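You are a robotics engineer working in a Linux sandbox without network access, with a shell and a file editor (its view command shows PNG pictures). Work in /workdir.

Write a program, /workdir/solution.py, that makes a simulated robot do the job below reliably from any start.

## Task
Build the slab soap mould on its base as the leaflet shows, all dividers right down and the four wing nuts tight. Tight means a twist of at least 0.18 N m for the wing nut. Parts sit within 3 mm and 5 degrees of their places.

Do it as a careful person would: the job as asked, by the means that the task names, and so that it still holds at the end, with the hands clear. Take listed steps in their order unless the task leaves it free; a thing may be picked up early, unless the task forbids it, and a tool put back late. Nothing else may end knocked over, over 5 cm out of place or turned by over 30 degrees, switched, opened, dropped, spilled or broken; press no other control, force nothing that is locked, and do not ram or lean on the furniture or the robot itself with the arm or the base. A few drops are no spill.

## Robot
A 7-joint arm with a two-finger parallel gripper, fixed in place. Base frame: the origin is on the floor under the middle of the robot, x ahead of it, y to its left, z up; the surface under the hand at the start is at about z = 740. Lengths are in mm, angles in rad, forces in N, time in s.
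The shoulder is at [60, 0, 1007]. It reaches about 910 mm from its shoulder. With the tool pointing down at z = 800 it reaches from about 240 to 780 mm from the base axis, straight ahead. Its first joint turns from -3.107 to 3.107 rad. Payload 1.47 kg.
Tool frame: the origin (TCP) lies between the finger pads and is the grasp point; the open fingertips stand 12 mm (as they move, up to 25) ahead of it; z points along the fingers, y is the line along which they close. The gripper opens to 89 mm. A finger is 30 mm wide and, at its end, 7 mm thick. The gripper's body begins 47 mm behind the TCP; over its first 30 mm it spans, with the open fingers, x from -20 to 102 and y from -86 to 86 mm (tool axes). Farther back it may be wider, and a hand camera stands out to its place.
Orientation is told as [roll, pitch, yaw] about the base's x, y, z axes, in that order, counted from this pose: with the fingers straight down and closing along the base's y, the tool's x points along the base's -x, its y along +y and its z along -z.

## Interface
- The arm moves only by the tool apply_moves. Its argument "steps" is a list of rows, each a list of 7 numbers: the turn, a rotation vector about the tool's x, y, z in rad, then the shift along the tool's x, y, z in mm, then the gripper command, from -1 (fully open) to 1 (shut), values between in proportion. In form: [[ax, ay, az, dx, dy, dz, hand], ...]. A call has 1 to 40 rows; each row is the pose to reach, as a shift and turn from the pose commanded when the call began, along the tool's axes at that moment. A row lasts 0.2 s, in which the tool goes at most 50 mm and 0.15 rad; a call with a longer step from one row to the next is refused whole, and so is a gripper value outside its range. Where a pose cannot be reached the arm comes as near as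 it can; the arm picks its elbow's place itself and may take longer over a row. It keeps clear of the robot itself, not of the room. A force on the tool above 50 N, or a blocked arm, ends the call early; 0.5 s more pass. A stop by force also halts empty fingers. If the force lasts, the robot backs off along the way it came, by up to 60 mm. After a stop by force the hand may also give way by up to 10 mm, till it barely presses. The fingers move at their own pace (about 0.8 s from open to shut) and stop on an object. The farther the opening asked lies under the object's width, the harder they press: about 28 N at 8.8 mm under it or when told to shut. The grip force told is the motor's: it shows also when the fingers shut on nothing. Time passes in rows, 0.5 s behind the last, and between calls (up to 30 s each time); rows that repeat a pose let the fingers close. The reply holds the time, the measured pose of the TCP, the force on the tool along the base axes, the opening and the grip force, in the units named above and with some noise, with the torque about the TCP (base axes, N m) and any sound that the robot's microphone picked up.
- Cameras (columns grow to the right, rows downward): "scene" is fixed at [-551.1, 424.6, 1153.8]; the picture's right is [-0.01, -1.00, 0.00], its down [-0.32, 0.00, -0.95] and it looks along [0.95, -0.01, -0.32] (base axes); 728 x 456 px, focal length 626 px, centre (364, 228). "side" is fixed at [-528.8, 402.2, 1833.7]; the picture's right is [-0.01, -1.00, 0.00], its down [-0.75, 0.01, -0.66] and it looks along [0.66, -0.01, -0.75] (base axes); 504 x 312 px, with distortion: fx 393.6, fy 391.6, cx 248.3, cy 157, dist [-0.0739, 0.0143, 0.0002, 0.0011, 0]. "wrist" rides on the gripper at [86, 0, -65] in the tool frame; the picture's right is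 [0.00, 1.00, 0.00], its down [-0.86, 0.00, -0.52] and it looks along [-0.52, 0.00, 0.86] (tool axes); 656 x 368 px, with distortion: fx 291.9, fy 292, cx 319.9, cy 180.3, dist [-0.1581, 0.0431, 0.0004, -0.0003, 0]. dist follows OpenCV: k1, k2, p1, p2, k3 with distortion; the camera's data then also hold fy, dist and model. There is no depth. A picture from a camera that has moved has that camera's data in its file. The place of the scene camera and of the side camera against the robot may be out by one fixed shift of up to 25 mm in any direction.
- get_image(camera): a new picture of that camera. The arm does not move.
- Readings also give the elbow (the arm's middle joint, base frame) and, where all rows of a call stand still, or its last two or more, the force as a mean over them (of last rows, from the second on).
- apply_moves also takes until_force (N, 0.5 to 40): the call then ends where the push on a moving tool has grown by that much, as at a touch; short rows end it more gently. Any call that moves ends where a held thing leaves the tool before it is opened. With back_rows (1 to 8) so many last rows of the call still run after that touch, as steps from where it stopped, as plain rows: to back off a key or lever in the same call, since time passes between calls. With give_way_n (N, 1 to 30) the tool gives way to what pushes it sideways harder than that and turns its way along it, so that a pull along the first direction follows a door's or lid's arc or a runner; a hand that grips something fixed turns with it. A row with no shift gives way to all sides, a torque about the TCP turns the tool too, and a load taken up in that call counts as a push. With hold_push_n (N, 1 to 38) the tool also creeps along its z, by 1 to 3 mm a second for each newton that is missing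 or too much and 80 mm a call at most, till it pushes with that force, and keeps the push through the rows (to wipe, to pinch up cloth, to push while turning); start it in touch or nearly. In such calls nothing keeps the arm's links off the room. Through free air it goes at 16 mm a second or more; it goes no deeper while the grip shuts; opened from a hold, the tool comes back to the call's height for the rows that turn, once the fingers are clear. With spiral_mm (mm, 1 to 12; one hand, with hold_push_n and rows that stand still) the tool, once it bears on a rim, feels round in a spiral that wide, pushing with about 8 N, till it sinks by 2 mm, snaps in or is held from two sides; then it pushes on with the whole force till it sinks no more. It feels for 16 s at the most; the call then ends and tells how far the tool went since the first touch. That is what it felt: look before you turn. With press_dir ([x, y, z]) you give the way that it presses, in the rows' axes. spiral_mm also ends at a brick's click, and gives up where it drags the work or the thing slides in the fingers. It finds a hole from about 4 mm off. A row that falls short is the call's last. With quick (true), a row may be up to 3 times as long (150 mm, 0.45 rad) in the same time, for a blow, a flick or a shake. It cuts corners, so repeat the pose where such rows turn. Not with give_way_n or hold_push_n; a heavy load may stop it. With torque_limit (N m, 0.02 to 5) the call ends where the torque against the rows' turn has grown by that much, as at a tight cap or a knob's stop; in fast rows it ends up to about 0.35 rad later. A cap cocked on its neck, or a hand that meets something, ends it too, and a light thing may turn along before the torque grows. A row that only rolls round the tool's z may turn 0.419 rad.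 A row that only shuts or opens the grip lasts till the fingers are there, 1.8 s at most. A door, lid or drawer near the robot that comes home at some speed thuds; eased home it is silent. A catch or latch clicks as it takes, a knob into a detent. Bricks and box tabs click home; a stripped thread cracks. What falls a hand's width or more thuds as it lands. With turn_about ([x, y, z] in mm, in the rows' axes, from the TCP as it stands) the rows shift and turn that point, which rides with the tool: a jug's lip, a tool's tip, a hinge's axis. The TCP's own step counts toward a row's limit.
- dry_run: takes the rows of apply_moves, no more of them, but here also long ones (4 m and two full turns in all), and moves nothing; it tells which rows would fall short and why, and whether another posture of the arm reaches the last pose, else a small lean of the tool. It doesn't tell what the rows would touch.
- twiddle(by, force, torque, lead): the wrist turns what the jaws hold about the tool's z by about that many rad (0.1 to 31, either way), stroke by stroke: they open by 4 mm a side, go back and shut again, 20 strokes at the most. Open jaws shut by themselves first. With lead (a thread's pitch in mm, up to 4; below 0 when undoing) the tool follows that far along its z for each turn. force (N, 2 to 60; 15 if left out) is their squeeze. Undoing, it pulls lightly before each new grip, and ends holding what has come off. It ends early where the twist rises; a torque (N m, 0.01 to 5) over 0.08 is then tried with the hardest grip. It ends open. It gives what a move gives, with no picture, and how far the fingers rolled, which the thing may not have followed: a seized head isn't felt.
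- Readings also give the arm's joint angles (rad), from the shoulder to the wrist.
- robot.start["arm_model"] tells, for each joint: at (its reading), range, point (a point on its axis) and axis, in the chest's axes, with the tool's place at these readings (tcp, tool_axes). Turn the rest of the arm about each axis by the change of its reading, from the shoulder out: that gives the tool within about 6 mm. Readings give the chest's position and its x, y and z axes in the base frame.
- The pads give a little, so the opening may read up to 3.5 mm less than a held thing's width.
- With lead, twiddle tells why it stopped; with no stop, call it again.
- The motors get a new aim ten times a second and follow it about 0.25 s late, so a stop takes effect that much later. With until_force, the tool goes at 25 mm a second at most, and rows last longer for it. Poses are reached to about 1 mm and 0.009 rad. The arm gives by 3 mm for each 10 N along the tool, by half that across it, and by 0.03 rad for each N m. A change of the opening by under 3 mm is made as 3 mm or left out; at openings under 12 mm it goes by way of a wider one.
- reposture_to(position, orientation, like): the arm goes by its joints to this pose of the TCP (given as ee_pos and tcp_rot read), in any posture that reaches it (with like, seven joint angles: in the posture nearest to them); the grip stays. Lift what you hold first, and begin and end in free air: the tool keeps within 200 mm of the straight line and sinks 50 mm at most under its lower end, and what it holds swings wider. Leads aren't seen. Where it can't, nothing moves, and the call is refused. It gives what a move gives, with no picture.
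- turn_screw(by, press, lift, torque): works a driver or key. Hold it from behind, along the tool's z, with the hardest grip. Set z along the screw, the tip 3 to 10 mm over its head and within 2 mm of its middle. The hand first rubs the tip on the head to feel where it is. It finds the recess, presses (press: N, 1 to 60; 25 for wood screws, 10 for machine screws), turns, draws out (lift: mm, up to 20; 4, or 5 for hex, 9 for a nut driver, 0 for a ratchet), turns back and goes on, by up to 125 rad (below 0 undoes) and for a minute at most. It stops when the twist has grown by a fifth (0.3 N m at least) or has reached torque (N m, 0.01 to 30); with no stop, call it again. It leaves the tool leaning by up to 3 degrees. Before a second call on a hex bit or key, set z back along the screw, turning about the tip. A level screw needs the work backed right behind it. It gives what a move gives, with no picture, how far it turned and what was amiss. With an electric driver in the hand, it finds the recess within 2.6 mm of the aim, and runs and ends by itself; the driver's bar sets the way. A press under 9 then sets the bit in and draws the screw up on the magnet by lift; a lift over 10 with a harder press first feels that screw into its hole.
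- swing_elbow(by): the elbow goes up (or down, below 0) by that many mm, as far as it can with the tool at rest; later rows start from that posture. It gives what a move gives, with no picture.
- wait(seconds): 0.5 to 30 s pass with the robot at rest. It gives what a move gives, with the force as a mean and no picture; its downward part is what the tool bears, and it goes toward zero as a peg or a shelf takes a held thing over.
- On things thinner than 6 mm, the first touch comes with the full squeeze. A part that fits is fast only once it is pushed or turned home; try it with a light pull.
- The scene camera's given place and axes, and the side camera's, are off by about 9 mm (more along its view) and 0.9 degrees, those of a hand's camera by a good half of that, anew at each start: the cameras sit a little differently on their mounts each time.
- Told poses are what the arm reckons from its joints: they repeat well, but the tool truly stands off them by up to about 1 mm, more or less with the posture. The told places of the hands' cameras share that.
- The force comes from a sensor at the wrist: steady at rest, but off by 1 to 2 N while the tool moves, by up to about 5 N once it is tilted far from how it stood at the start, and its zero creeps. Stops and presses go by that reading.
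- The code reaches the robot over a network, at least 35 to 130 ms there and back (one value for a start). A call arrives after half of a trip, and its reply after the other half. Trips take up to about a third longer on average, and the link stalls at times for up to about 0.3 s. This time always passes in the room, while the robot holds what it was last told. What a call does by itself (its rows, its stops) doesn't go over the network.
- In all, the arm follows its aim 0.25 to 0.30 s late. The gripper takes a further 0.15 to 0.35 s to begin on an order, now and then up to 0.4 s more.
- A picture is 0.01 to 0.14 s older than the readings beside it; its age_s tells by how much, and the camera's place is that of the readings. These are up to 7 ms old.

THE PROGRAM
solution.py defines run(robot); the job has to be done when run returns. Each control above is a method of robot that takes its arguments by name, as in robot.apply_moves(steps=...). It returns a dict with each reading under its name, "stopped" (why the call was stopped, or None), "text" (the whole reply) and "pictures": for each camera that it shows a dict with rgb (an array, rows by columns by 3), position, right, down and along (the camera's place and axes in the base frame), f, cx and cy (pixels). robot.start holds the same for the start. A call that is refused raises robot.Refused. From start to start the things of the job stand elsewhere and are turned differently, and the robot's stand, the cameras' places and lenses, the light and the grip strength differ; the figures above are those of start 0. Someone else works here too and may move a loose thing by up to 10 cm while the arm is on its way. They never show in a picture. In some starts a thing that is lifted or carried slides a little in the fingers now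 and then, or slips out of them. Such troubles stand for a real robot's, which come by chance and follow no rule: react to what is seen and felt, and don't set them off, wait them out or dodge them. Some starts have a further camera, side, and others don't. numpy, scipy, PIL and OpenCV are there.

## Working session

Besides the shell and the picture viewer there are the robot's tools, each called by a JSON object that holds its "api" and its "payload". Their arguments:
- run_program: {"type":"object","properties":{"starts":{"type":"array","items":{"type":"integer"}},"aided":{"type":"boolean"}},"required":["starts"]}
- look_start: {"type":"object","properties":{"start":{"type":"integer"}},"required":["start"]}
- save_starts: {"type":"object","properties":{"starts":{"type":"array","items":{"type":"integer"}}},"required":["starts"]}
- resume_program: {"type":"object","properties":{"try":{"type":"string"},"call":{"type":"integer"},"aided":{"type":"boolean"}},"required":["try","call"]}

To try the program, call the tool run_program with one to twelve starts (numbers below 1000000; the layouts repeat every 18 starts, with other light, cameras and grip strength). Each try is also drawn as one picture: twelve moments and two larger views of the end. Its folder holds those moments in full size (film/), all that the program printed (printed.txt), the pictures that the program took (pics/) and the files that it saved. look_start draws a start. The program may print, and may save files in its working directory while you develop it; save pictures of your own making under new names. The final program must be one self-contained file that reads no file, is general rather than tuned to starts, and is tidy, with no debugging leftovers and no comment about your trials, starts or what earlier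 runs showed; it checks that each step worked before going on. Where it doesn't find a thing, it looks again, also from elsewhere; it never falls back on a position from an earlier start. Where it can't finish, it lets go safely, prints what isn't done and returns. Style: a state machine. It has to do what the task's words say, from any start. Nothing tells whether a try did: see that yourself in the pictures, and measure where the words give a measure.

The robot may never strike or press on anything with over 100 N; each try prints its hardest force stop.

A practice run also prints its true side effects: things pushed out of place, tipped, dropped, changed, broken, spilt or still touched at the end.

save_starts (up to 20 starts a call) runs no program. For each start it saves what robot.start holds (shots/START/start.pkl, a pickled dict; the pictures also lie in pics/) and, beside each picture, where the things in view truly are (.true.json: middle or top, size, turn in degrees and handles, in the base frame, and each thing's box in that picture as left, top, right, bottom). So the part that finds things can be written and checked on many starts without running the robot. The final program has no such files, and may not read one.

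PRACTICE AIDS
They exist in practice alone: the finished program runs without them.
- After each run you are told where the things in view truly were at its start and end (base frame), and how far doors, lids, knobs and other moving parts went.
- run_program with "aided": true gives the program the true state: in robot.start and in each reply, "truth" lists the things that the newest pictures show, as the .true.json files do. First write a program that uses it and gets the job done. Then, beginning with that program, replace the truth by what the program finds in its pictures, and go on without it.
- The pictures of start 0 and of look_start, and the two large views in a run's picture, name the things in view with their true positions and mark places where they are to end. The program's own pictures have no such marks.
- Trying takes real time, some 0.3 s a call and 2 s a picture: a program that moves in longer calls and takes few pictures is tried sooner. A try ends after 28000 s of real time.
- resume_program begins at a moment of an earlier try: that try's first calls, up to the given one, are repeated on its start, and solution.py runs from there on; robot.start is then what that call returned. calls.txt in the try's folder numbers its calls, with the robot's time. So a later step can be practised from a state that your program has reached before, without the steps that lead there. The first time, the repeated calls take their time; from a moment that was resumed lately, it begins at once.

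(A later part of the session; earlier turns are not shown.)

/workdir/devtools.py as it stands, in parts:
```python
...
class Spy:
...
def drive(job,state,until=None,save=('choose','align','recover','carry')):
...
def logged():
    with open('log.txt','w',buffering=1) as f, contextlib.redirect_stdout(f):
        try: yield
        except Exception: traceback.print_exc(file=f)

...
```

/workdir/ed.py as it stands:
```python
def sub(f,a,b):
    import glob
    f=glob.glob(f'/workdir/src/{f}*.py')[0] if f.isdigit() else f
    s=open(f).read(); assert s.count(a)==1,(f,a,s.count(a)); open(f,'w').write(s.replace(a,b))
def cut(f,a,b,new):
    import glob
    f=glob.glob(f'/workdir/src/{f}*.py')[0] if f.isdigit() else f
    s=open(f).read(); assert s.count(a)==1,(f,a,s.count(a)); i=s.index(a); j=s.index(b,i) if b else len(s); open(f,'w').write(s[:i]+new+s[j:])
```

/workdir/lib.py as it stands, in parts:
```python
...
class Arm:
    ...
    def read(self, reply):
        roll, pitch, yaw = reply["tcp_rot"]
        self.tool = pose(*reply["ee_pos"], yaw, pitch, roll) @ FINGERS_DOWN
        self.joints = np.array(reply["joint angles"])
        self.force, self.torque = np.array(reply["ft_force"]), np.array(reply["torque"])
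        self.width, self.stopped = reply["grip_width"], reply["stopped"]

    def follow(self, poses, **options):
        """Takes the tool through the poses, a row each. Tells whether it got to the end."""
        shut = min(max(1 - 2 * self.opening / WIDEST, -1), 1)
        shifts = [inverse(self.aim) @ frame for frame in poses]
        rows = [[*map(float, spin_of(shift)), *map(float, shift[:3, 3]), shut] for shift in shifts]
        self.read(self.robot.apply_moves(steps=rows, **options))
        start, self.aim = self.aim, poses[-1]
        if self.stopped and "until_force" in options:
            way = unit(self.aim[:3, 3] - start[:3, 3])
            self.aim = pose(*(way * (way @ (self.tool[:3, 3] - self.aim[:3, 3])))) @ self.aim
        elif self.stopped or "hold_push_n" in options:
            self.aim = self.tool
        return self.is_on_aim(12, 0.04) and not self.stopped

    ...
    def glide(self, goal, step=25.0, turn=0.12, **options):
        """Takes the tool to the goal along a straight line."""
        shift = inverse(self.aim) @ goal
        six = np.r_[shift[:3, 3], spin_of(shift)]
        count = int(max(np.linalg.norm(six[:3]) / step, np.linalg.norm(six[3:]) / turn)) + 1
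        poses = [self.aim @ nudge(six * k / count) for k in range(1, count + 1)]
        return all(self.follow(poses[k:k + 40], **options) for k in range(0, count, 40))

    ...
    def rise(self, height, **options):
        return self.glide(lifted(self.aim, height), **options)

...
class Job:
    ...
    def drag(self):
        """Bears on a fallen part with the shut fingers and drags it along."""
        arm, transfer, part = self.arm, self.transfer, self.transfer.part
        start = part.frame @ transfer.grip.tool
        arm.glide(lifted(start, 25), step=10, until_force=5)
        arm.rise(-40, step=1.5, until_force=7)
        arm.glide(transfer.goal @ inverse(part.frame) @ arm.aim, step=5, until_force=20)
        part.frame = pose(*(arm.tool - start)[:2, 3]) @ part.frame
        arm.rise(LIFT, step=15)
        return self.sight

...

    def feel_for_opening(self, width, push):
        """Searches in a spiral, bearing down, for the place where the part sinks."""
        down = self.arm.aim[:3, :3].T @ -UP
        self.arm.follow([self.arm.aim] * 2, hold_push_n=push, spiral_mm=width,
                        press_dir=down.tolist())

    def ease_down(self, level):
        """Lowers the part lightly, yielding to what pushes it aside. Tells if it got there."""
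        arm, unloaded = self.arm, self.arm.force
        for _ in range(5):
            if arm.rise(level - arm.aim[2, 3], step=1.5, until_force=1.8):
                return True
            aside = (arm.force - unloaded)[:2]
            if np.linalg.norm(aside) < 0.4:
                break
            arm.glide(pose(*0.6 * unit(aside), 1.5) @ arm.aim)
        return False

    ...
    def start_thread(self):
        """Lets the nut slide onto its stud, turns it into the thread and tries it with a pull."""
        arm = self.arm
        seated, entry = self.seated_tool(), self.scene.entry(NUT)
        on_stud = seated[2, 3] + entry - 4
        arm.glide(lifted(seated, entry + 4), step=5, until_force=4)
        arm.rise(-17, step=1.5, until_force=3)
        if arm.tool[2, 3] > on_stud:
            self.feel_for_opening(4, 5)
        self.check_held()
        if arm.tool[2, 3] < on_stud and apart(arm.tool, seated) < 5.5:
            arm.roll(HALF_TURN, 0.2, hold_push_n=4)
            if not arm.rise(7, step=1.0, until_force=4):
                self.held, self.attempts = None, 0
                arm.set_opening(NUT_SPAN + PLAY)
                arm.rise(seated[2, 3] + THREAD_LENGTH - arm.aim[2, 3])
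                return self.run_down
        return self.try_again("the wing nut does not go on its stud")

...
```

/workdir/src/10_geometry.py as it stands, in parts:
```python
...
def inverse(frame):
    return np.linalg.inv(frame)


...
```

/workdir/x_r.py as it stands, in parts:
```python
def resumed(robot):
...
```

```bash
cd /workdir && cat src/00_head.py src/30_parts.py src/70_scene.py; cat devtools.py x_g.py x_a.py x_r.py; cat resume.txt; cat build.py
```

```text
"""Builds the slab soap mould: boards, dividers, clamp bars and wing nuts.

Lengths are in mm and angles in rad. A pose is a 4 x 4 matrix in the robot's base frame.
A part's own frame has its origin in the middle of its underside, x along its length,
z up and, for the boards, the grooves on +y.
"""
import heapq
import itertools
import math

import cv2
import numpy as np
from scipy import ndimage, optimize
from scipy.spatial.transform import Rotation

TABLE = 740.0
UP = np.array([0.0, 0.0, 1.0])


class Setback(Exception):
    """A step did not work; it may be tried again."""


def first_of(results):
    """The first of the results that is not None, or None."""
    return next((result for result in results if result is not None), None)


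# ---------------------------------------------------------------- the parts

class Material:
    """How a material looks.

    The tint weighs red, green and blue so that a top face outshines what lies round it.
    The hue is the logarithms of its red and of its blue over its green.
    """

    def __init__(self, tint, hue):
        self.tint, self.hue = np.float32(tint), np.float32(hue)


PALE = Material((0.34, 0.33, 0.33), (0.02, -0.02))
WOOD = Material((0.7, 0.0, -0.7), (0.42, -0.76))
DARK_WOOD = Material((1.2, -1.4, -0.3), (0.65, -0.65))
GREEN = Material((-1.0, 2.0, -1.0), (-0.49, -0.45))

PLATE = 21.5
STUD_TOP = 103.0
STUDS = [(x, y) for y in (-90.0, 90.0) for x in (-134.0, 134.0)]
CROSS_GROOVES = (-66.0, -22.0, 22.0, 66.0)
LONG_GROOVES = (-27.0, 27.0)
END_GROOVE = 114.0
RACK_FLOOR = 6.0
# The share of the rack that holds one divider, in that divider's frame.
RACK_SLOT = Boxes.spanning((-62, 62, -15, 15, -RACK_FLOOR, 0),
                           (-57, -38, -15, 15, 0, 14), (38, 57, -15, 15, 0, 14))


class Kind:
    """A kind of part: its solid, and points along the rims of its top faces.

    A rim is (start, end, drop, sheer): the face lies to its left and the wall under it is drop
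    deep. A sheer rim looks the same as its wall.
    """

    def __init__(self, name, size, material, spans, rims, spacing=4.0):
        self.name, self.size, self.material = name, np.array(size, float), material
        self.solid = Boxes.spanning(*spans)
        rows = []
        for start, end, drop, sheer in rims:
            way = np.subtract(end, start)
            length = np.linalg.norm(way)
            count = max(round(length / spacing), 2 if length > 3.5 else 1)
            margin = min(1.5, length * 0.4) if count > 1 else length / 2
            rows += [(start + way * along / length, np.cross(UP, way) / length, drop, sheer)
                     for along in np.linspace(margin, length - margin, count)]
        self.points, self.inward, self.drops, self.sheer = map(np.array, zip(*rows))


def rims_round(outline, height, drop):
    corners = np.c_[np.array(outline, float), np.full(len(outline), height)]
    return [(start, end, drop, False) for start, end in zip(corners, np.roll(corners, -1, 0))]


def oblong(x0, x1, width):
    return [(x0, -width / 2), (x1, -width / 2), (x1, width / 2), (x0, width / 2)]


def hole(x, diameter):
    angles = -np.arange(12) * math.pi / 6
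    return np.c_[np.cos(angles), np.sin(angles)] * diameter / 2 / math.cos(math.pi / 12) + (x, 0)


def board_kind(name, length, thick, grooves, depth, holes):
    outline = oblong(-length / 2, length / 2, thick)
    for x, width in sorted(grooves, reverse=True):
        outline[-1:-1] = [(x + width / 2, thick / 2), (x + width / 2, thick / 2 - depth),
                          (x - width / 2, thick / 2 - depth), (x - width / 2, thick / 2)]
    rims = [rim for line in [outline] + [hole(x, 9) for x in holes]
            for rim in rims_round(line, 50, 50)]
    solid = [(-length / 2, length / 2, -thick / 2, thick / 2, 0, 50)]
    return Kind(name, (length, thick, 50), WOOD, solid, rims)


def divider_kind(name, length, tab, slots, material):
    cuts = sorted([-length / 2, length / 2, -tab / 2, tab / 2]
                  + [x + side for x in slots for side in (-3.5, 3.5)])
    tops = [(a, b, 46) for a, b in zip(cuts[::2], cuts[1::2])] + [(3 - tab / 2, tab / 2 - 3, 66)]
    rims = [rim for a, b, z in tops for rim in rims_round(oblong(a, b, 4), z, z)[::2]]
    for side in (-1, 1):
        ends = [(side * length / 2, 46, 46)] + [(x - side * 2.5, 45, 22) for x in slots]
        rims += [((x, -2 * side, z), (x, 2 * side, z), drop, True) for x, z, drop in ends]
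    solid = [(-length / 2, length / 2, -2, 2, 0, 44.5), (-tab / 2, tab / 2, -2, 2, 44.5, 66)]
    return Kind(name, (length, 4, 66), material, solid, rims, spacing=3.0)


BASE = Kind("base", (314, 210, PLATE), PALE,
            [(-158, 158, -106, 106, 0, PLATE)]
            + [(x - 4, x + 4, y - 4, y + 4, PLATE, STUD_TOP) for x, y in STUDS],
            rims_round(oblong(-157, 157, 210), PLATE, PLATE), spacing=6.0)
SIDE = board_kind("side board", 308, 22,
                  [(x, 5) for x in CROSS_GROOVES] + [(-END_GROOVE, 13), (END_GROOVE, 13)],
                  5, (-134, 134))
END = board_kind("end board", 166, 12, [(x, 5) for x in LONG_GROOVES], 4, ())
LONG = divider_kind("long divider", 222, 26, CROSS_GROOVES, GREEN)
CROSS = divider_kind("cross divider", 166, 30, (), PALE)
DIVIDERS = (LONG, CROSS)
BAR = Kind("clamp bar", (210, 40, 15), DARK_WOOD, [(-105, 105, -20, 20, 0, 15)],
           [rim for line in (oblong(-105, 105, 40), hole(-90, 10), hole(90, 10))
            for rim in rims_round(line, 15, 15)])
NUT = Kind("wing nut", (39, 4, 20), PALE,
           [(-8, 8, -8, 8, 0, 10), (-19.5, -7.5, -2, 2, 2, 20), (7.5, 19.5, -2, 2, 2, 20)],
           rims_round(hole(0, 15.6)[::-1], 10, 0) + rims_round(hole(0, 8.2), 10, 0))


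class Part:
    """One part: where it is, the grips that failed on it, and its seat once it is built in.

    A part is astray if it has fallen, or stands where none of the usual grips reaches it.
    """

    def __init__(self, kind, frame, is_astray=False):
        self.kind, self.frame, self.is_astray, self.seat = kind, frame, is_astray, None
        self.spurned, self.is_held = [], False
        self.needs_sight = is_astray or kind is NUT

    @property
    def middle(self):
        return place(self.frame, UP * self.kind.size[2] / 2)

    @property
    def solid(self):
        return self.kind.solid.at(self.frame)


def solids(parts, but=None):
    return Boxes.joined(part.solid for part in parts if part is not but)


def carry_along(parts, frame):
    """Moves the first part to the pose, and the others with it."""
    move = frame @ inverse(parts[0].frame)
    for part in parts:
        part.frame = move @ part.frame


# ---------------------------------------------------------------- the scene

QUARTER = math.pi / 2
# The leaflet's steps: each kind of part with its seats in the base's frame.
SEATS = {SIDE: [pose(0, -90, PLATE), pose(0, 90, PLATE, math.pi)],
         END: [pose(side * END_GROOVE, 0, PLATE, side * QUARTER) for side in (-1, 1)],
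         LONG: [pose(0, y, PLATE) for y in LONG_GROOVES],
         CROSS: [pose(x, 0, PLATE, QUARTER) for x in CROSS_GROOVES],
         BAR: [pose(x, 0, PLATE + 50, QUARTER) for x in (-134, 134)],
         NUT: [pose(x, y, PLATE + 65) for x, y in STUDS]}
HANDLED = (SIDE, END, LONG, CROSS, BAR)
# The kind whose grooves take a part's ends; the other parts go on the studs.
GUIDES = {END: SIDE, LONG: END, CROSS: SIDE}
PLAY_SPREAD = on_table(0.6, 0.003)
# The column under the shoulder and the pole of the robot's stand.
STAND = Boxes.spanning((0, 120, -60, 60, 0, 920), (-135, -85, 110, 160, 0, 2000))


def reach_to(frame):
    return apart(frame, pose(*SHOULDER))


def bearing_of(point):
    return math.atan2(point[1] - SHOULDER[1], point[0] - SHOULDER[0])


class Scene:
    """What is known of the bench and of the things on it."""

    def __init__(self, bench):
        self.bench = bench
        self.rack = self.leaflet = NOTHING
        self.clutter = Boxes.spanning((-2500, 0, 0, BENCH_DEPTH, 0, 150),
                                      (-2500, 0, 250, BENCH_DEPTH, 0, 275)).at(bench)
        self.base = None
        self.loose, self.built = [], []

    @property
    def mould(self):
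        return [self.base, *self.built] if self.base else []

    @property
    def parts(self):
        return self.mould + self.loose

    def update(self, views):
        """Finds the mould, the loose parts and the other things anew in views of the bench."""
        area = (self.bench, -BENCH_SPAN, 0, -40, 560)
        is_untouched = self.base is None
        if is_untouched:
            self.base = find_base(views, area)
            self.bench = find_bench(views)
        else:
            self.find_mould(views, area)
        before, self.loose = self.loose, []
        for kind in HANDLED:
            if self.free_seats(kind):
                near = (self.bench, -560, 0, -20, 560) if kind in DIVIDERS else area
                self.loose += find_parts(kind, len(self.free_seats(kind)), views, near, self.parts)
        if not is_untouched:
            self.find_disturbed(views, before)
        slots = [part.frame for part in self.loose if part.kind in DIVIDERS and not part.is_astray]
        self.rack = Boxes.joined([self.rack, RACK_SLOT.at(slots)])
        known = Boxes.joined([solids(self.parts), self.rack])
        self.leaflet, self.clutter = other_things(views, self.bench, known)
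        known = Boxes.joined([known, self.leaflet, self.clutter])
        self.loose += find_nuts(len(self.free_seats(NUT)), views, self.bench, known)
        for part, earlier in itertools.product(self.loose, before):
            if apart(part.frame, earlier.frame) < 8:
                part.spurned = earlier.spurned

    def find_disturbed(self, views, before):
        """Keeps the parts that truly stand as they were laid out, and looks for the others."""
        doubtful = [part for part in self.loose
                    if fit([Part(part.kind, part.frame)], views, solids(self.parts, part),
                           CLOSELY_PLACED / 15, Creases) < 0.7]
        self.loose = [part for part in self.loose if part not in doubtful]
        for kind in HANDLED:
            missing = len(self.free_seats(kind)) - sum(part.kind is kind for part in self.loose)
            guesses = [part.frame for part in doubtful + before if part.kind is kind]
            self.loose += find_fallen(kind, missing, views, self.bench, self.parts, self.leaflet,
                                      guesses)

    def find_mould(self, views, area):
        """Looks for the mould where it was, and then all over the area."""
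        home = self.base.frame
        for guess in [self.base, *candidates(BASE, 3, views, area)]:
            turn = wrap(heading(guess.frame) - heading(home), math.pi)
            carry_along(self.mould, pose(*guess.frame[:2, 3], home[2, 3], heading(home) + turn))
            if self.refit_mould(views, NOTHING, on_table(5, 0.02)):
                return
        carry_along(self.mould, home)
        raise Setback("the mould is not to be seen")

    def refit_mould(self, views, others, spread):
        """Fits the mould as a whole, then each part within its play. Tells if it is there."""
        for part in self.built:
            part.frame = self.base.frame @ part.seat
        fit(self.mould, views, others, spread)
        for part in self.mould:
            fit([part], views, Boxes.joined([others, solids(self.mould, part)]), PLAY_SPREAD)
        return fit(self.mould, views, others, PLAY_SPREAD / 10) > 0.5

    def obstacles(self, but=None, sunk=0.0):
        """All that the arm has to avoid; the clutter, whose height is a bound, can be sunk."""
        room = Boxes.spanning((WALL_GAP, 500, -1500, 1200, -800, 1500),
                              (-2500, 500, BENCH_DEPTH, 1200, -800, 1500),
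                              (-2500, 0, -3, BENCH_DEPTH, -200, 0)).at(self.bench)
        return Boxes.joined([room, STAND, self.rack, self.leaflet, self.clutter.at(pose(z=-sunk)),
                             solids(self.parts, but)])

    def things(self, but):
        """All that is on the bench, but for some parts."""
        return Boxes.joined([self.rack, self.leaflet, self.clutter,
                             solids(part for part in self.parts if part not in but)])

    def room_at(self, boxes, frames, but, extra=NOTHING):
        """For each pose of the boxes, their gap to the bench's edges and to the things on it."""
        others = Boxes.joined([self.things(but), extra])
        placed = boxes.at(frames)
        local = inverse(self.bench) @ placed.frames
        extent = np.einsum("nij,nj->ni", abs(local[:, :2, :3]), placed.halves)
        gaps = [placed.gaps(others), -local[:, 0, 3] - extent[:, 0], local[:, 1, 3] - extent[:, 1]]
        return np.min(gaps, 0).reshape(len(frames), -1).min(1)

    def free_seats(self, kind):
        """The seats for a kind of part that are not yet taken, the nearest first."""
        taken = [part.seat for part in self.built if part.kind is kind]
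        free = [seat for seat in SEATS[kind] if all(apart(seat, other) > 1 for other in taken)]
        return sorted(free, key=lambda seat: reach_to(self.base.frame @ seat))

    def due(self):
        """The kind of part that is to be built in next, or None."""
        return next((kind for kind in SEATS if self.free_seats(kind)), None)

    def guides(self, kind):
        return [part for part in self.built if part.kind is GUIDES.get(kind)]

    def target(self, kind, seat):
        """Pose that a part has to take in its seat, going by the parts that guide it."""
        guides = self.guides(kind)
        if not guides:
            return self.base.frame @ seat
        ends = []
        for end in place(seat, [(-kind.size[0] / 2, 0, 0), (kind.size[0] / 2, 0, 0)]):
            guide = min(guides, key=lambda part: np.linalg.norm(part.seat[:3, 3] - end))
            ends.append(place(guide.frame @ inverse(guide.seat), end))
        along = ends[1] - ends[0]
        return pose(*np.mean(ends, 0), math.atan2(along[1], along[0]))

    def entry(self, kind):
        """How high over its seat a part first meets what guides it."""
        return 50.0 if kind in GUIDES else STUD_TOP - SEATS[kind][0][2, 3]


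# ================= dev only
import pickle, time, os, json, sys
np.set_printoptions(precision=2, suppress=True, linewidth=190)
KINDS={'mould base':BASE,'side board':SIDE,'end board':END,'long divider':LONG,'cross divider':CROSS,'clamp bar':BAR,'wing nut':NUT}
def parts_of(T):
    return [Part(KINDS[t['name']],pose(*t['centre'][:2],t['foot_top_z'][0],np.radians(t['yaw']+90*(t['name']=='clamp bar')))) for t in T if t['name'] in KINDS]
class Spy:
    def __init__(s,robot,verbose=True):
        s.r=robot; s.start=robot.start; s.Refused=robot.Refused; s.n=0; s.verbose=verbose; s.last=robot.start; s.t0=time.time()
    def __getattr__(s,name):
        f=getattr(s.r,name)
        def call(**k):
            s.n+=1; t=time.time()
            try: r=f(**k)
            except s.Refused as e:
                print(f'#{s.n} {name} REFUSED {e}',np.round(k.get('position',0)),np.round(k.get('like',0),2),'from',s.last['joint angles']); raise
            if 'truth' in r: s.truth=r['truth']
            if name!='get_image': s.last=r
            if s.verbose and name not in('get_image','wait','dry_run'):
                o={a:b for a,b in k.items() if a not in('steps','position','orientation','like')}
                x=[l for l in r['text'].split('\n') if not any(l.startswith(a) for a in ('time_s','ee_pos','tcp_rot','ft_force','torque','grip_','joint angles','elbow','chest','mean force'))]
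                print(f"#{s.n} {name[:6]} n={len(k.get('steps',[]))} {o or ''} t={r['time_s']:.0f} ({time.time()-t:.1f}) p={r['ee_pos']} r={r['tcp_rot']} F={r['ft_force']} M={r['torque']} w={r['grip_width']} {r['grip_force']} q={np.round(r['joint angles'],2)}",' '.join(x)[:300])
            return r
        return call
def fmt(f): return f'({f[0,3]:.2f},{f[1,3]:.2f},{f[2,3]:.2f} | {1000*spin_of(f).round(4)})'

def rel(a,b):
    d=inverse(a)@b; return f'[{d[0,3]:.2f} {d[1,3]:.2f} {d[2,3]:.2f} | '+' '.join(f'{1000*v:.0f}' for v in spin_of(d))+']'
_fit=fit; LOUD=[False]
def fit(parts,views,others,spread,*a):
    f=parts[0].frame; r=_fit(parts,views,others,spread,*a)
    if LOUD[0] and (LOUD[0]==2 or not (spread is PLAY_SPREAD)): print(f'   fit {parts[0].kind.name}x{len(parts)} {r:.2f} {rel(f,parts[0].frame)}')
    return r
_ov=Patch.overlap
def ov(s,n):
    r=_ov(s,n)
    if LOUD[0]: print(f'   nut {"ULT"[[r is rest_of(n) for r in RESTS].index(True)]} {place(n.frame,[0,0,10])[:2]} {np.degrees(heading(n.frame)):.0f} {r:.2f}')
    return r
Patch.overlap=ov
class Pk(pickle.Pickler):
    def persistent_id(s,o):
        if isinstance(o,Kind): return o.name
        if isinstance(o,Spy): return 'robot'
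class Up(pickle.Unpickler):
    def persistent_load(s,i): return s.robot if i=='robot' else {k.name:k for k in KINDS.values()}[i]
    def find_class(s,m,n): return globals()[n] if n in globals() and not m.startswith('numpy') else super().find_class(m,n)
def save_job(job,state):
    d={'job':job,'state':state.__name__,'n':job.robot.n}
    import sys,types
    m=sys.modules.setdefault(Job.__module__,types.ModuleType(Job.__module__))
    for k,v in globals().items():
        if isinstance(v,type) and v.__module__==Job.__module__: setattr(m,k,v)
    Pk(open(f'job{job.robot.n:04d}_{state.__name__}.pkl','wb')).dump(d)
def load_job(robot,f):
    u=Up(open(f,'rb')); u.robot=robot; d=u.load(); robot.n=d['n']; return d['job'],getattr(d['job'],d['state'])
def nuts(robot): 
    T=robot.r.get_image(camera='scene').get('truth',[]) ; robot.n+=1
    return [(t['centre'],t['yaw'],t['tilt']) for t in T if t['name']=='wing nut']
def keep(v,name): pickle.dump(v.__dict__|{'lens':None,'hand':None},open(name+'.pkl','wb')); cv2.imwrite(name+'.png',v.rgb[...,::-1])

def pdesc(p,robot):
    c=p.middle; ts=[t for t in getattr(robot,'truth',[]) if t['name']==p.kind.name]; tilt=np.degrees(np.arccos(min(p.frame[2,2],1)))
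    out=f'{p.kind.name} {c.round()} yaw {np.degrees(heading(p.frame)):.0f} tilt {tilt:.0f}'
    if ts:
        t=min(ts,key=lambda t:np.linalg.norm(t['centre']-c)); out+=f" | err {((t['centre']-c)@p.frame[:3,:3]).round(1)} tilt {t['tilt']}"
    return out
def tdesc(T,sc):
    t=T.part.frame@T.grip.tool; g=T.grip; tips=g.tool@pose(z=tip_reach(g.width)); e=T.goal@g.tool; a=lambda f:np.degrees(np.arccos(min(-f[2,2],1)))
    return f"|| w={g.width:.0f} tips={tips[:3,3].round()} dir={g.tool[:3,2].round(2)} tilt {a(t):.0f}->{a(e):.0f} {'SEAT' if T.seat is not None else 'aside '+str(place(inverse(sc.bench),T.goal[:3,3]).round())}"
def drive(job,state,until=None,save=('choose','align','recover','carry')):
    robot=job.robot
    while state:
        T=job.transfer
        print('==',robot.n,state.__name__,T.part.kind.name if T else '',f"t={robot.last['time_s']:.0f} real={time.time()-robot.t0:.0f}",flush=True)
        if state.__name__=='recover': print('TRUTH',[(t['name'],t['centre'],t['yaw'],t['tilt']) for t in robot.r.get_image(camera='scene').get('truth',[])]); robot.n+=1
        if state.__name__ in save: save_job(job,state)
        if until and until(job,state): break
        LOUD[0]=state.__name__ not in('orient','survey'); robot.verbose=robot.loud=='all' or state.__name__ in robot.loud
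        name=state.__name__; held=job.held
        if name=='align': f0=job.arm.tool@inverse(T.hold)
        state=job.step(state)
        if name=='choose' and job.transfer and state and (job.transfer.part.is_astray or job.transfer.seat is None): print('   PLAN',pdesc(job.transfer.part,robot),tdesc(job.transfer,job.scene))
        if name=='sight_fallen': print('   SEEN',pdesc(T.part,robot))
        if name=='survey': print('   FOUND',[pdesc(p,robot) for p in job.scene.loose if p.is_astray],{k.name[:4]:sum(p.kind is k for p in job.scene.loose)-len(job.scene.free_seats(k)) for k in SEATS})
        if name=='align' and held and held.is_astray: print('   REFIT',pdesc(held,robot))
        if name=='align' and held:
            c=place(f0,[0,0,held.kind.size[2]/2]); ts=[t for t in getattr(robot,'truth',[]) if t['name']==held.kind.name]
            if ts:
                t=min(ts,key=lambda t:np.linalg.norm(t['centre']-c)); tilt=np.degrees(np.arccos(min(f0[2,2],1)))
                d=(t['centre']-c)@f0[:3,:3]
                print('   HELD',held.kind.name,'true-model',d.round(1),'tilt',t['tilt'],round(tilt,1),'SLID' if np.linalg.norm(d)>2.6 or abs(t['tilt']-tilt)>1.4 else '')
    return state
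Spy.loud=()

import contextlib,traceback
@contextlib.contextmanager
def logged():
    with open('log.txt','w',buffering=1) as f, contextlib.redirect_stdout(f):
        try: yield
        except Exception: traceback.print_exc(file=f)

def forced_drop(job,rng,dist=None):
    """carries along the planned route and opens the fingers on the way"""
    arm,T=job.arm,job.transfer; got=[]
    real=arm.travel; arm.travel=lambda goal,hand,ob: got.append(plan_route(arm.joints,goal,hand,ob,30) or plan_route(arm.joints,goal,hand,ob,12))
    job.go_to(T.over_goal); del arm.travel
    Q=[arm.joints]
    for a,b in zip([arm.joints]+got[0],got[0]):
        n=int(abs(b-a)@[25,25,25,20,10,10,8])+1; Q+=list(np.linspace(a,b,n+1)[1:])
    P=list(links(np.array(Q))[:,7])[1:]
    k=min(int(rng.uniform(0,1)**1.3*min(len(P),30)) if dist is None else int(dist*len(P)),len(P)-1,36)
    P=P[:k+3]; w=arm.width
    rows=[[*map(float,spin_of(inverse(arm.aim)@f)),*map(float,(inverse(arm.aim)@f)[:3,3]),1.0 if i<k else 1-2*(w+5)/WIDEST] for i,f in enumerate(P+P[-1:])]
    arm.read(job.robot.apply_moves(steps=rows)); arm.aim=arm.tool; arm.opening=w+5
    print('DROP',job.held.kind.name,'row',k,'of',len(Q),'at',(arm.tool@inverse(T.hold))[:3,3].round(),'from',T.origin[:3,3].round())
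    arm.rest(1.5)
def truth_now(robot):
    robot.n+=1; return robot.r.get_image(camera='scene').get('truth',[])
def run(robot):
    with logged():
        robot=Spy(robot,False); robot.loud='all'; job=Job(robot)
        state=drive(job,job.orient,lambda j,s:s.__name__=='choose')
        rng=np.random.default_rng(int(abs(job.scene.base.frame[0,3])*1000))
        todo={(SIDE,END)[rng.integers(2)]:rng.integers(1,3),LONG:rng.integers(1,3),CROSS:rng.integers(1,5),BAR:rng.integers(1,3)}
        def stop(j,s):
            if s.__name__=='choose' and j.scene.due() is NUT: return True
            return s.__name__=='carry' and j.transfer.seat is not None and todo.get(j.held.kind)==len(j.scene.free_seats(j.held.kind))
        while True:
            state=drive(job,state,stop,save=('choose','align','recover','grasp','drag','set_down','survey'))
            if not state or state.__name__=='choose': break
            del todo[job.held.kind]; forced_drop(job,rng); job.arm.set_opening(0); job.setbacks+=1; state=job.recover
        print('END',state and state.__name__)
def run(robot):
    with logged():
        robot=Spy(robot,False); robot.loud='all'; job=Job(robot)
        drive(job,job.orient,lambda j,s:j.setbacks>=4)
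def resumed(robot):
    import glob
    run=open('/workdir/resume.txt').read().split()
    t=robot.start['time_s']; best=None
    for r in run:
        calls={int(l.split()[0]):float(l.split()[1]) for l in open(f'/workdir/runs/{r}/calls.txt') if l[0].isdigit()}
        for f in glob.glob(f'/workdir/runs/{r}/job*.pkl'):
            d=abs(calls.get(int(os.path.basename(f)[3:7]),1e9)-t)
            if best is None or d<best[0]: best=(d,f)
    print('resume',best)
    return load_job(robot,best[1])
033_start7
import sys,glob
def source(): return ''.join(open(f).read() for f in sorted(glob.glob('/workdir/src/[0-9]*.py'))).rstrip()+'\n'
if __name__=='__main__':
    s=source(); open('/workdir/lib.py','w').write(s)
    if len(sys.argv)>1 and sys.argv[1]!='lib':
        if sys.argv[1]=='final': open('/workdir/solution.py','w').write(s)
        else: open('/workdir/solution.py','w').write(s+'\n\n'+open('/workdir/devtools.py').read()+'\n\n'+open(sys.argv[1]).read())
```

```bash
cd /workdir && grep -n "" runs/039_start0/log.txt | grep -n -i -A14 "drag" | cut -c1-260 | head -70
```

```text
473:473:== 512 drag cross divider t=892 real=1038
474-474:#513 apply_ n=4 {'until_force': 5} t=894 (0.7) p=[492.6, 320.2, 814.8] r=[0.006, -0.002, 0.939] F=[-0.7, 0.0, 0.8] M=[-0.02, -0.11, 0.02] w=0.0 22.4 q=[ 0.95  0.44 -0.34  1.94  0.21  0.78  2.69] joints allow a turn about the tool's z of: [0.873, -6.283
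475-475:#514 apply_ n=27 {'until_force': 7} t=899 (2.2) p=[493.5, 320.7, 788.4] r=[0.006, -0.002, 0.939] F=[-0.2, 0.3, 1.2] M=[-0.02, -0.09, 0.01] w=0.0 22.7 q=[ 0.94  0.5  -0.32  1.95  0.24  0.73  2.68] joints allow a turn about the tool's z of: [0.873, -6.28
476-476:#515 apply_ n=5 {'until_force': 20} t=901 (1.0) p=[510.8, 328.6, 788.7] r=[0.006, -0.002, 0.939] F=[-0.5, -0.1, 0.5] M=[0.01, -0.08, 0.01] w=0.0 22.6 q=[ 0.92  0.55 -0.32  1.86  0.25  0.76  2.67] joints allow a turn about the tool's z of: [0.873, -6.28
477-477:#516 apply_ n=5  t=902 (0.5) p=[511.4, 328.2, 854.0] r=[-0.002, 0.0, 0.937] F=[-0.5, 0.0, 0.4] M=[-0.01, -0.08, 0.01] w=0.0 22.8 q=[ 0.94  0.44 -0.35  1.83  0.19  0.91  2.71] joints allow a turn about the tool's z of: [0.873, -6.283]
478-478:== 516 sight_fallen cross divider t=902 real=1043
479-479:#517 apply_ n=2  t=904 (0.5) p=[510.4, 328.6, 853.3] r=[-0.002, 0.0, 0.939] F=[-0.3, 0.2, 0.4] M=[-0.04, -0.05, 0.02] w=88.8 0.1 q=[ 0.95  0.44 -0.35  1.83  0.18  0.91  2.71] joints allow a turn about the tool's z of: [0.873, -6.283]
480-480:#518 repost n=0  t=906 (0.3) p=[510.4, 329.4, 879.0] r=[-0.002, 0.0, 0.939] F=[-0.2, 0.0, 0.3] M=[-0.01, -0.04, 0.01] w=88.8 0.2 q=[ 0.95  0.4  -0.36  1.8   0.17  0.96  2.72] 
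481-481:#519 repost n=0  t=909 (1.1) p=[470.6, 310.9, 921.5] r=[0.0, 0.541, -2.494] F=[-0.2, 0.0, 0.6] M=[-0.01, 0.02, 0.0] w=88.8 0.1 q=[ 0.71 -0.04 -0.06  2.47 -0.01  0.17  0.  ] 
482-482:#522 repost n=0  t=913 (0.6) p=[493.0, 317.3, 914.3] r=[-0.203, 0.131, 2.639] F=[-0.5, 0.2, 0.5] M=[-0.04, -0.05, 0.0] w=88.8 0.1 q=[ 0.71  0.13 -0.08  2.12 -0.04  0.65  1.16] 
483-483:#523 repost n=0  t=915 (0.6) p=[500.0, 303.6, 924.1] r=[0.002, 0.101, 1.487] F=[-0.3, 0.4, 1.0] M=[-0.03, -0.08, 0.01] w=88.8 0.0 q=[ 0.67  0.3  -0.04  1.77 -0.07  1.14  2.32] 
484-484:#526 repost n=0  t=918 (0.8) p=[534.4, 330.1, 923.4] r=[0.003, 0.101, 2.986] F=[-0.7, 0.0, 0.4] M=[0.0, -0.1, 0.01] w=88.8 0.1 q=[ 0.62  0.35  0.02  1.74 -0.09  0.99  0.84] 
485-485:#529 repost n=0  t=922 (0.7) p=[506.5, 366.4, 923.5] r=[-0.002, 0.101, -1.693] F=[-0.6, 0.3, 1.2] M=[-0.07, -0.08, 0.01] w=88.8 0.0 q=[ 0.63  0.34  0.04  1.74  0.07  0.99 -0.82] 
486-486:#532 repost n=0  t=926 (0.7) p=[471.3, 341.0, 924.0] r=[0.004, 0.101, -0.193] F=[-0.3, 0.1, 0.8] M=[-0.02, -0.05, 0.02] w=88.8 0.1 q=[ 0.6   0.3   0.06  1.78  0.07  1.13 -2.31] 
487-487:   fit cross dividerx1 0.40 [1.92 5.41 8.08 | -17 5 4]
--
535:535:== 608 drag cross divider t=1052 real=1226
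536-536:#609 apply_ n=4 {'until_force': 5} t=1055 (0.6) p=[493.8, 320.6, 815.1] r=[0.0, 0.0, -2.211] F=[-0.6, 0.0, 0.7] M=[-0.01, -0.09, 0.03] w=0.0 20.3 q=[ 0.62  0.42  0.01  1.94 -0.01  0.78 -0.29] joints allow a turn about the tool's z of: [4.014, -3.316]
537-537:#610 apply_ n=27 {'until_force': 7} t=1060 (2.0) p=[494.5, 321.2, 788.0] r=[0.0, -0.002, -2.211] F=[-0.2, 0.0, 1.1] M=[0.03, -0.1, 0.01] w=0.0 20.3 q=[ 0.62  0.48  0.01  1.95 -0.01  0.72 -0.29] joints allow a turn about the tool's z of: [4.014, -3.316]
538-538:#611 apply_ n=4 {'until_force': 20} t=1062 (0.8) p=[505.5, 337.0, 787.7] r=[0.0, 0.0, -2.211] F=[-0.3, -0.5, 0.6] M=[0.06, -0.06, 0.02] w=0.0 20.4 q=[ 0.63  0.53  0.02  1.87 -0.01  0.75 -0.27] joints allow a turn about the tool's z of: [4.014, -3.316]
539-539:#612 apply_ n=5  t=1063 (0.5) p=[504.8, 336.9, 852.9] r=[0.0, 0.0, -2.211] F=[-0.5, -0.1, 0.7] M=[0.0, -0.06, 0.02] w=0.0 20.0 q=[ 0.63  0.42  0.02  1.83 -0.01  0.9  -0.27] joints allow a turn about the tool's z of: [4.014, -3.316]
540-540:== 612 sight_fallen cross divider t=1063 real=1230
541-541:#613 apply_ n=2  t=1065 (0.4) p=[504.7, 337.0, 853.0] r=[0.0, 0.0, -2.211] F=[-0.6, -0.1, 0.7] M=[0.01, -0.09, 0.02] w=88.8 0.1 q=[ 0.63  0.42  0.02  1.83 -0.01  0.9  -0.27] joints allow a turn about the tool's z of: [4.014, -3.316]
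542-542:#614 repost n=0  t=1067 (0.4) p=[466.2, 318.5, 922.2] r=[0.005, 0.541, -2.473] F=[-0.1, -0.1, 0.3] M=[0.0, 0.01, 0.02] w=88.8 0.1 q=[ 0.65 -0.04  0.01  2.46 -0.02  0.18  0.01] 
543-543:#617 repost n=0  t=1070 (0.4) p=[488.9, 325.7, 914.5] r=[-0.202, 0.124, 2.656] F=[-0.2, -0.2, 0.8] M=[0.01, -0.01, 0.02] w=88.8 0.1 q=[ 0.66  0.13 -0.01  2.11 -0.04  0.66  1.16] 
544-544:#618 repost n=0  t=1072 (0.4) p=[495.5, 311.8, 923.2] r=[0.0, 0.101, 1.508] F=[-0.8, -0.1, 0.5] M=[0.01, -0.12, 0.03] w=88.8 0.0 q=[ 0.67  0.3  -0.02  1.77 -0.08  1.14  2.32] 
545-545:#621 repost n=0  t=1076 (0.6) p=[530.0, 339.2, 924.2] r=[0.0, 0.103, 3.009] F=[-0.5, -0.2, 0.5] M=[0.03, -0.07, 0.03] w=88.8 0.0 q=[ 0.64  0.35  0.01  1.74 -0.09  0.99  0.83] 
546-546:#624 repost n=0  t=1080 (0.6) p=[500.5, 375.6, 923.4] r=[0.0, 0.103, -1.674] F=[-0.5, -0.2, 0.7] M=[0.01, -0.08, 0.01] w=88.8 0.0 q=[ 0.66  0.35  0.02  1.74  0.08  0.99 -0.83] 
547-547:#627 repost n=0  t=1083 (0.6) p=[466.1, 349.3, 923.9] r=[-0.002, 0.101, -0.177] F=[-0.4, -0.2, 0.9] M=[0.02, -0.09, 0.02] w=88.8 0.0 q=[ 0.63  0.31  0.06  1.76  0.06  1.14 -2.31] 
548-548:   fit cross dividerx1 0.40 [0.69 -2.48 -0.81 | 9 -3 -4]
549-549:   fit cross dividerx1 0.42 [0.20 -0.47 -0.23 | -1 -3 5]
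--
595:595:== 702 drag cross divider t=1209 real=1422
596-596:#703 apply_ n=4 {'until_force': 5} t=1212 (0.6) p=[494.0, 321.4, 814.4] r=[-0.002, 0.0, -2.217] F=[-0.3, 0.1, 0.3] M=[-0.02, -0.05, 0.03] w=0.0 22.8 q=[ 0.63  0.43  0.    1.94  0.    0.78 -0.29] joints allow a turn about the tool's z of: [4.014, -3.316
597-597:#704 apply_ n=27 {'until_force': 7} t=1217 (2.3) p=[495.0, 321.7, 787.9] r=[-0.002, 0.0, -2.217] F=[-0.5, 0.1, 0.8] M=[0.0, -0.12, 0.03] w=0.0 22.5 q=[ 0.63  0.48  0.    1.95 -0.    0.72 -0.29] joints allow a turn about the tool's z of: [4.014, -3.316]
598-598:#705 apply_ n=7 {'until_force': 20} t=1219 (1.1) p=[510.9, 345.3, 786.7] r=[-0.002, 0.0, -2.217] F=[-0.5, -0.2, 0.7] M=[0.02, -0.08, 0.03] w=0.0 22.4 q=[ 0.64  0.56  0.01  1.82 -0.    0.76 -0.27] joints allow a turn about the tool's z of: [3.84, -3.316
599-599:#706 apply_ n=5  t=1220 (0.4) p=[511.2, 345.9, 852.6] r=[-0.002, 0.002, -2.217] F=[-0.3, -0.1, 0.4] M=[0.01, -0.04, 0.03] w=0.0 22.5 q=[ 0.64  0.45  0.02  1.78 -0.01  0.91 -0.27] joints allow a turn about the tool's z of: [3.84, -3.316]
600-600:== 706 sight_fallen cross divider t=1220 real=1426
601-601:#707 apply_ n=2  t=1222 (0.4) p=[511.7, 345.5, 852.9] r=[-0.002, 0.002, -2.217] F=[-0.3, 0.0, 0.5] M=[0.0, -0.04, 0.02] w=88.8 0.0 q=[ 0.64  0.45  0.02  1.78 -0.01  0.91 -0.27] joints allow a turn about the tool's z of: [3.84, -3.316]
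602-602:#708 repost n=0  t=1224 (0.4) p=[471.5, 326.7, 922.1] r=[-0.001, 0.537, -2.47] F=[-0.2, 0.0, 0.3] M=[-0.01, -0.01, 0.01] w=88.8 0.0 q=[ 0.67 -0.01 -0.    2.43  0.    0.18 -0.  ] 
603-603:#711 repost n=0  t=1227 (0.5) p=[493.5, 334.8, 914.6] r=[-0.201, 0.121, 2.662] F=[-0.4, 0.0, 0.7] M=[-0.02, -0.04, 0.01] w=88.8 0.1 q=[ 0.71  0.16 -0.05  2.07 -0.03  0.67  1.15] 
604-604:#712 repost n=0  t=1229 (0.5) p=[501.3, 319.5, 923.5] r=[-0.002, 0.096, 1.513] F=[-0.5, 0.0, 0.5] M=[-0.01, -0.07, 0.03] w=88.8 0.1 q=[ 0.66  0.33 -0.01  1.73 -0.08  1.14  2.32] 
605-605:#715 repost n=0  t=1233 (0.6) p=[534.7, 348.4, 923.9] r=[-0.004, 0.103, 3.011] F=[-0.5, -0.1, 0.6] M=[0.01, -0.07, 0.03] w=88.8 0.0 q=[ 0.61  0.38  0.05  1.69 -0.1   1.    0.84] 
606-606:#718 repost n=0  t=1237 (0.6) p=[506.1, 383.4, 923.6] r=[-0.002, 0.097, -1.67] F=[-0.6, -0.1, 0.4] M=[0.0, -0.09, 0.0] w=88.8 0.1 q=[ 0.7   0.38 -0.01  1.69  0.09  1.01 -0.83] 
607-607:#721 repost n=0  t=1241 (0.5) p=[471.2, 357.4, 923.9] r=[0.0, 0.099, -0.169] F=[-0.7, -0.1, 0.7] M=[0.0, -0.12, 0.01] w=88.8 0.0 q=[ 0.64  0.34  0.06  1.72  0.06  1.15 -2.31] 
608-608:   fit cross dividerx1 0.37 [-1.80 -4.06 -2.52 | 5 -3 -7]
609-609:   fit cross dividerx1 0.36 [-0.04 -0.01 -0.01 | 0 0 -1]
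```

```bash
cd /workdir && grep "^#514" runs/039_start0/log.txt | cut -c200-; cat x_f.py; ls runs/039_start0/*drag*.pkl; cat ed.py; cat sm.py
```

```text
nts allow a turn about the tool's z of: [0.873, -6.283] stopped in row 22: the force on the tool changed by as much as was asked; the commanded pose now lies on the row's line, as far along as the tool got
exec(open('/workdir/x_r.py').read())
def run(robot):
    with logged():
        robot=Spy(robot,False); robot.loud=()
        job,state=resumed(robot); arm=job.arm
        for z in (40,26):
            GRIPS[LONG]=leaning_grips([(0,0,z,0,4)])
            drive(job,job.choose,lambda j,s:s.__name__=='enter',save=())
            seated=job.seated_tool(6,0); robot.verbose=True
            arm.glide(lifted(seated,58),step=5); arm.rest(); print(arm.force,arm.torque)
            for k in range(3): arm.rise(-2,step=1,until_force=1.2)
            for k in range(8):
                arm.rise(-1.5); 
            arm.rise(25); robot.verbose=False
            T=job.transfer; T.goal,T.over_goal,T.seat=T.origin,T.over_part,None
            drive(job,job.carry,lambda j,s:s.__name__=='survey',save=())
runs/039_start0/job0512_drag.pkl
runs/039_start0/job0608_drag.pkl
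runs/039_start0/job0702_drag.pkl
def sub(f,a,b):
    import glob
    f=glob.glob(f'/workdir/src/{f}*.py')[0] if f.isdigit() else f
    s=open(f).read(); assert s.count(a)==1,(f,a,s.count(a)); open(f,'w').write(s.replace(a,b))
def cut(f,a,b,new):
    import glob
    f=glob.glob(f'/workdir/src/{f}*.py')[0] if f.isdigit() else f
    s=open(f).read(); assert s.count(a)==1,(f,a,s.count(a)); i=s.index(a); j=s.index(b,i) if b else len(s); open(f,'w').write(s[:i]+new+s[j:])
"""summary of runs: python3 sm.py 024"""
import sys,re,glob
for f in sorted(glob.glob(f'/workdir/runs/{sys.argv[1]}*/log.txt')):
    L=open(f).read().split('\n'); S=[l for l in L if l.startswith('==')]
    ex=[]
    for l in L:
        if l.startswith('== '): cur=' '.join(l.split()[1:5])
        if l.startswith(('Setback','Not done','The mould is','Traceback')) or 'Error' in l or 'REFUSED' in l: ex.append(f'[{cur}] '+l[:110])
        elif 'SLID' in l and not re.search(r'\d\d\d?\.\d* .*-3\d\.',l): ex.append(f'[{cur}] '+l.strip().split('true-model')[1])
        elif 'left the tool' in l and l.startswith('#'): pass
        elif re.search('heard|sound|thud|crack|left the tool|above 50|blocked|falls? short',l): ex.append(f'[{cur}] '+re.sub(r".*\]","",l)[:110])
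    tr=[]
    for l in L:
        if l.startswith('== '): on=l.split()[2]=='enter'; tr+=[0] if on else []
        elif l.startswith('#') and on and 'until_force' not in l and ' n=1 ' not in l: tr[-1]+=1
    n=lambda k:sum(l.split()[2]==k for l in S)
    print(f.split('/')[-2],S[-1][3:] if S else '',{k:n(k) for k in('survey','slide','set_down','align','tighten')},'trials',tr); [print('    ',e) for e in ex[:int(sys.argv[2]) if len(sys.argv)>2 else 10]]
```

```bash
cd /workdir && cp -r src src_v8 && python3 - <<'E'
from ed import *
sub('80','''        arm.rise(-40, step=1.5, until_force=7)
        arm.glide(transfer.goal @ inverse(part.frame) @ arm.aim, step=5, until_force=20)
''','''        arm.rise(-40, step=1.5, until_force=4)
        arm.follow([arm.aim] * 4, hold_push_n=7, press_dir=arm.downward)
        arm.glide(transfer.goal @ inverse(part.frame) @ arm.aim, step=4, hold_push_n=7,
                  press_dir=arm.downward)
''')
cut('80','    def feel_for_opening','    def ease_down','')
sub('80','''            self.feel_for_opening(4, 5)
''','''            arm.follow([arm.aim] * 2, hold_push_n=5, spiral_mm=4, press_dir=arm.downward)
''')
sub('60','''    def follow(self, poses''','''    @property
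    def downward(self):
        """The way down, in the tool's axes."""
        return (-self.aim[2, :3]).tolist()

    def follow(self, poses''')
E
cat > x_f.py <<'E'
exec(open('/workdir/x_r.py').read())
def run(robot):
    with logged():
        robot=Spy(robot,False); robot.loud='all'
        job,state=resumed(robot); arm=job.arm
        for p in job.scene.parts: p.is_astray=getattr(p,'is_astray',getattr(p,'has_fallen',False))
        job.setbacks=0; n0=len(job.scene.built)
        drive(job,state,lambda j,s:s.__name__=='choose' and len(j.scene.built)>=n0+4 or j.setbacks>3,save=('choose','drag'))
E
echo 039_start0 > resume.txt; python3 build.py x_f.py; grep -c "" runs/039_start0/calls.txt; grep -n "^==" runs/039_start0/log.txt | sed -n '60,130p' | cut -c1-70 | head -60
```

```text
1017
332:== 353 insert long divider t=606 real=724
339:== 359 press long divider t=613 real=730
347:== 366 choose long divider t=628 real=736
349:== 366 sight_fallen cross divider t=628 real=737
361:== 384 choose cross divider t=653 real=747
363:== 384 approach cross divider t=653 real=748
367:== 388 grasp cross divider t=664 real=751
372:== 392 carry cross divider t=670 real=753
377:== 396 align cross divider t=685 real=767
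385:== 398 enter cross divider t=686 real=770
402:== 414 insert cross divider t=711 real=785
408:== 419 press cross divider t=720 real=793
414:== 424 choose cross divider t=735 real=798
415:== 424 approach cross divider t=735 real=798
420:== 429 grasp cross divider t=741 real=800
425:== 435 carry cross divider t=748 real=803
429:== 438 recover cross divider t=754 real=806
433:== 442 survey cross divider t=760 real=808
453:== 490 choose cross divider t=820 real=989
455:== 490 sight_fallen cross divider t=820 real=1003
467:== 508 choose cross divider t=874 real=1018
469:== 508 approach cross divider t=874 real=1034
473:== 512 drag cross divider t=892 real=1038
478:== 516 sight_fallen cross divider t=902 real=1043
491:== 534 recover cross divider t=927 real=1053
495:== 538 survey cross divider t=932 real=1055
515:== 586 choose cross divider t=987 real=1191
517:== 586 sight_fallen cross divider t=987 real=1200
529:== 604 choose cross divider t=1039 real=1213
531:== 604 approach cross divider t=1039 real=1223
535:== 608 drag cross divider t=1052 real=1226
540:== 612 sight_fallen cross divider t=1063 real=1230
552:== 629 recover cross divider t=1084 real=1238
556:== 633 survey cross divider t=1089 real=1239
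576:== 681 choose cross divider t=1146 real=1391
578:== 681 sight_fallen cross divider t=1146 real=1399
589:== 698 choose cross divider t=1197 real=1413
591:== 698 approach cross divider t=1197 real=1418
595:== 702 drag cross divider t=1209 real=1422
600:== 706 sight_fallen cross divider t=1220 real=1426
612:== 723 recover cross divider t=1242 real=1434
616:== 727 survey cross divider t=1246 real=1435
636:== 775 choose cross divider t=1304 real=1517
638:== 775 sight_fallen cross divider t=1304 real=1517
650:== 793 choose cross divider t=1358 real=1532
652:== 793 approach cross divider t=1358 real=1532
657:== 798 grasp cross divider t=1369 real=1536
663:== 803 carry cross divider t=1378 real=1540
668:== 807 align cross divider t=1384 real=1545
676:== 809 enter cross divider t=1385 real=1547
681:== 813 insert cross divider t=1393 real=1551
688:== 819 press cross divider t=1400 real=1556
694:== 824 choose cross divider t=1413 real=1562
696:== 824 sight_fallen cross divider t=1413 real=1562
708:== 840 choose cross divider t=1437 real=1573
710:== 840 approach cross divider t=1437 real=1573
714:== 844 grasp cross divider t=1443 real=1575
719:== 848 carry cross divider t=1450 real=1578
723:== 851 align cross divider t=1456 real=1582
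731:== 853 enter cross divider t=1457 real=1584
```

{"api": "resume_program", "payload": {"try": "039_start0", "call": 512, "aided": true}}

```text
start 0: the program ran to its end; ended at 1256 s after 224 calls; force stops 0; side effects: none; picture: runs/040_start0/film.png
truly, at the start (base frame, mm): mould base middle [361.0, 449.0, 791.0], turned -33.0 degrees; side board middle [170.0, 551.0, 765.0], turned -136.0 degrees; end board middle [138.0, 655.0, 765.0], turned -137.0 degrees; clamp bar middle [183.0, 356.0, 747.0], turned -139.0 degrees; side board middle [129.0, 591.0, 765.0], turned -137.0 degrees; end board middle [110.0, 711.0, 765.0], turned -123.0 degrees; clamp bar middle [366.0, 175.0, 747.0], turned 46.0 degrees; long divider middle [609.0, 194.0, 779.0], turned 42.0 degrees; long divider middle [631.0, 170.0, 779.0], turned 42.0 degrees; cross divider middle [523.0, 289.0, 779.0], turned 42.0 degrees; cross divider middle [545.0, 265.0, 779.0], turned 42.0 degrees; cross divider middle [566.0, 241.0, 779.0], turned 42.0 degrees; cross divider middle [588.0, 217.0, 779.0], turned 42.0 degrees; wing nut middle [378.0, 73.0, 748.0], turned 5.0 degrees; wing nut middle [472.0, 20.0, 748.0], turned -73.0 degrees; wing nut middle [500.0, 82.0, 750.0], turned 37.0 degrees
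truly, at the end (base frame, mm): mould base middle [361.0, 449.0, 791.0], turned -33.0 degrees; side board middle [311.0, 374.0, 787.0], turned -33.0 degrees; end board middle [266.0, 513.0, 787.0], turned -123.0 degrees; clamp bar middle [183.0, 356.0, 747.0], turned -139.0 degrees; side board middle [411.0, 524.0, 787.0], turned 147.0 degrees; end board middle [457.0, 387.0, 787.0], turned 56.0 degrees; clamp bar middle [250.0, 523.0, 819.0], turned 146.0 degrees; long divider middle [346.0, 427.0, 795.0], turned -33.0 degrees; long divider middle [376.0, 472.0, 795.0], turned -33.0 degrees; cross divider middle [380.0, 438.0, 795.0], turned 57.0 degrees; cross divider middle [306.0, 487.0, 795.0], turned -124.0 degrees; cross divider middle [343.0, 462.0, 795.0], turned 57.0 degrees; cross divider middle [416.0, 414.0, 795.0], turned 56.0 degrees; wing nut middle [378.0, 73.0, 748.0], turned 5.0 degrees; wing nut middle [472.0, 20.0, 748.0], turned -73.0 degrees; wing nut middle [500.0, 82.0, 750.0], turned 37.0 degrees
```

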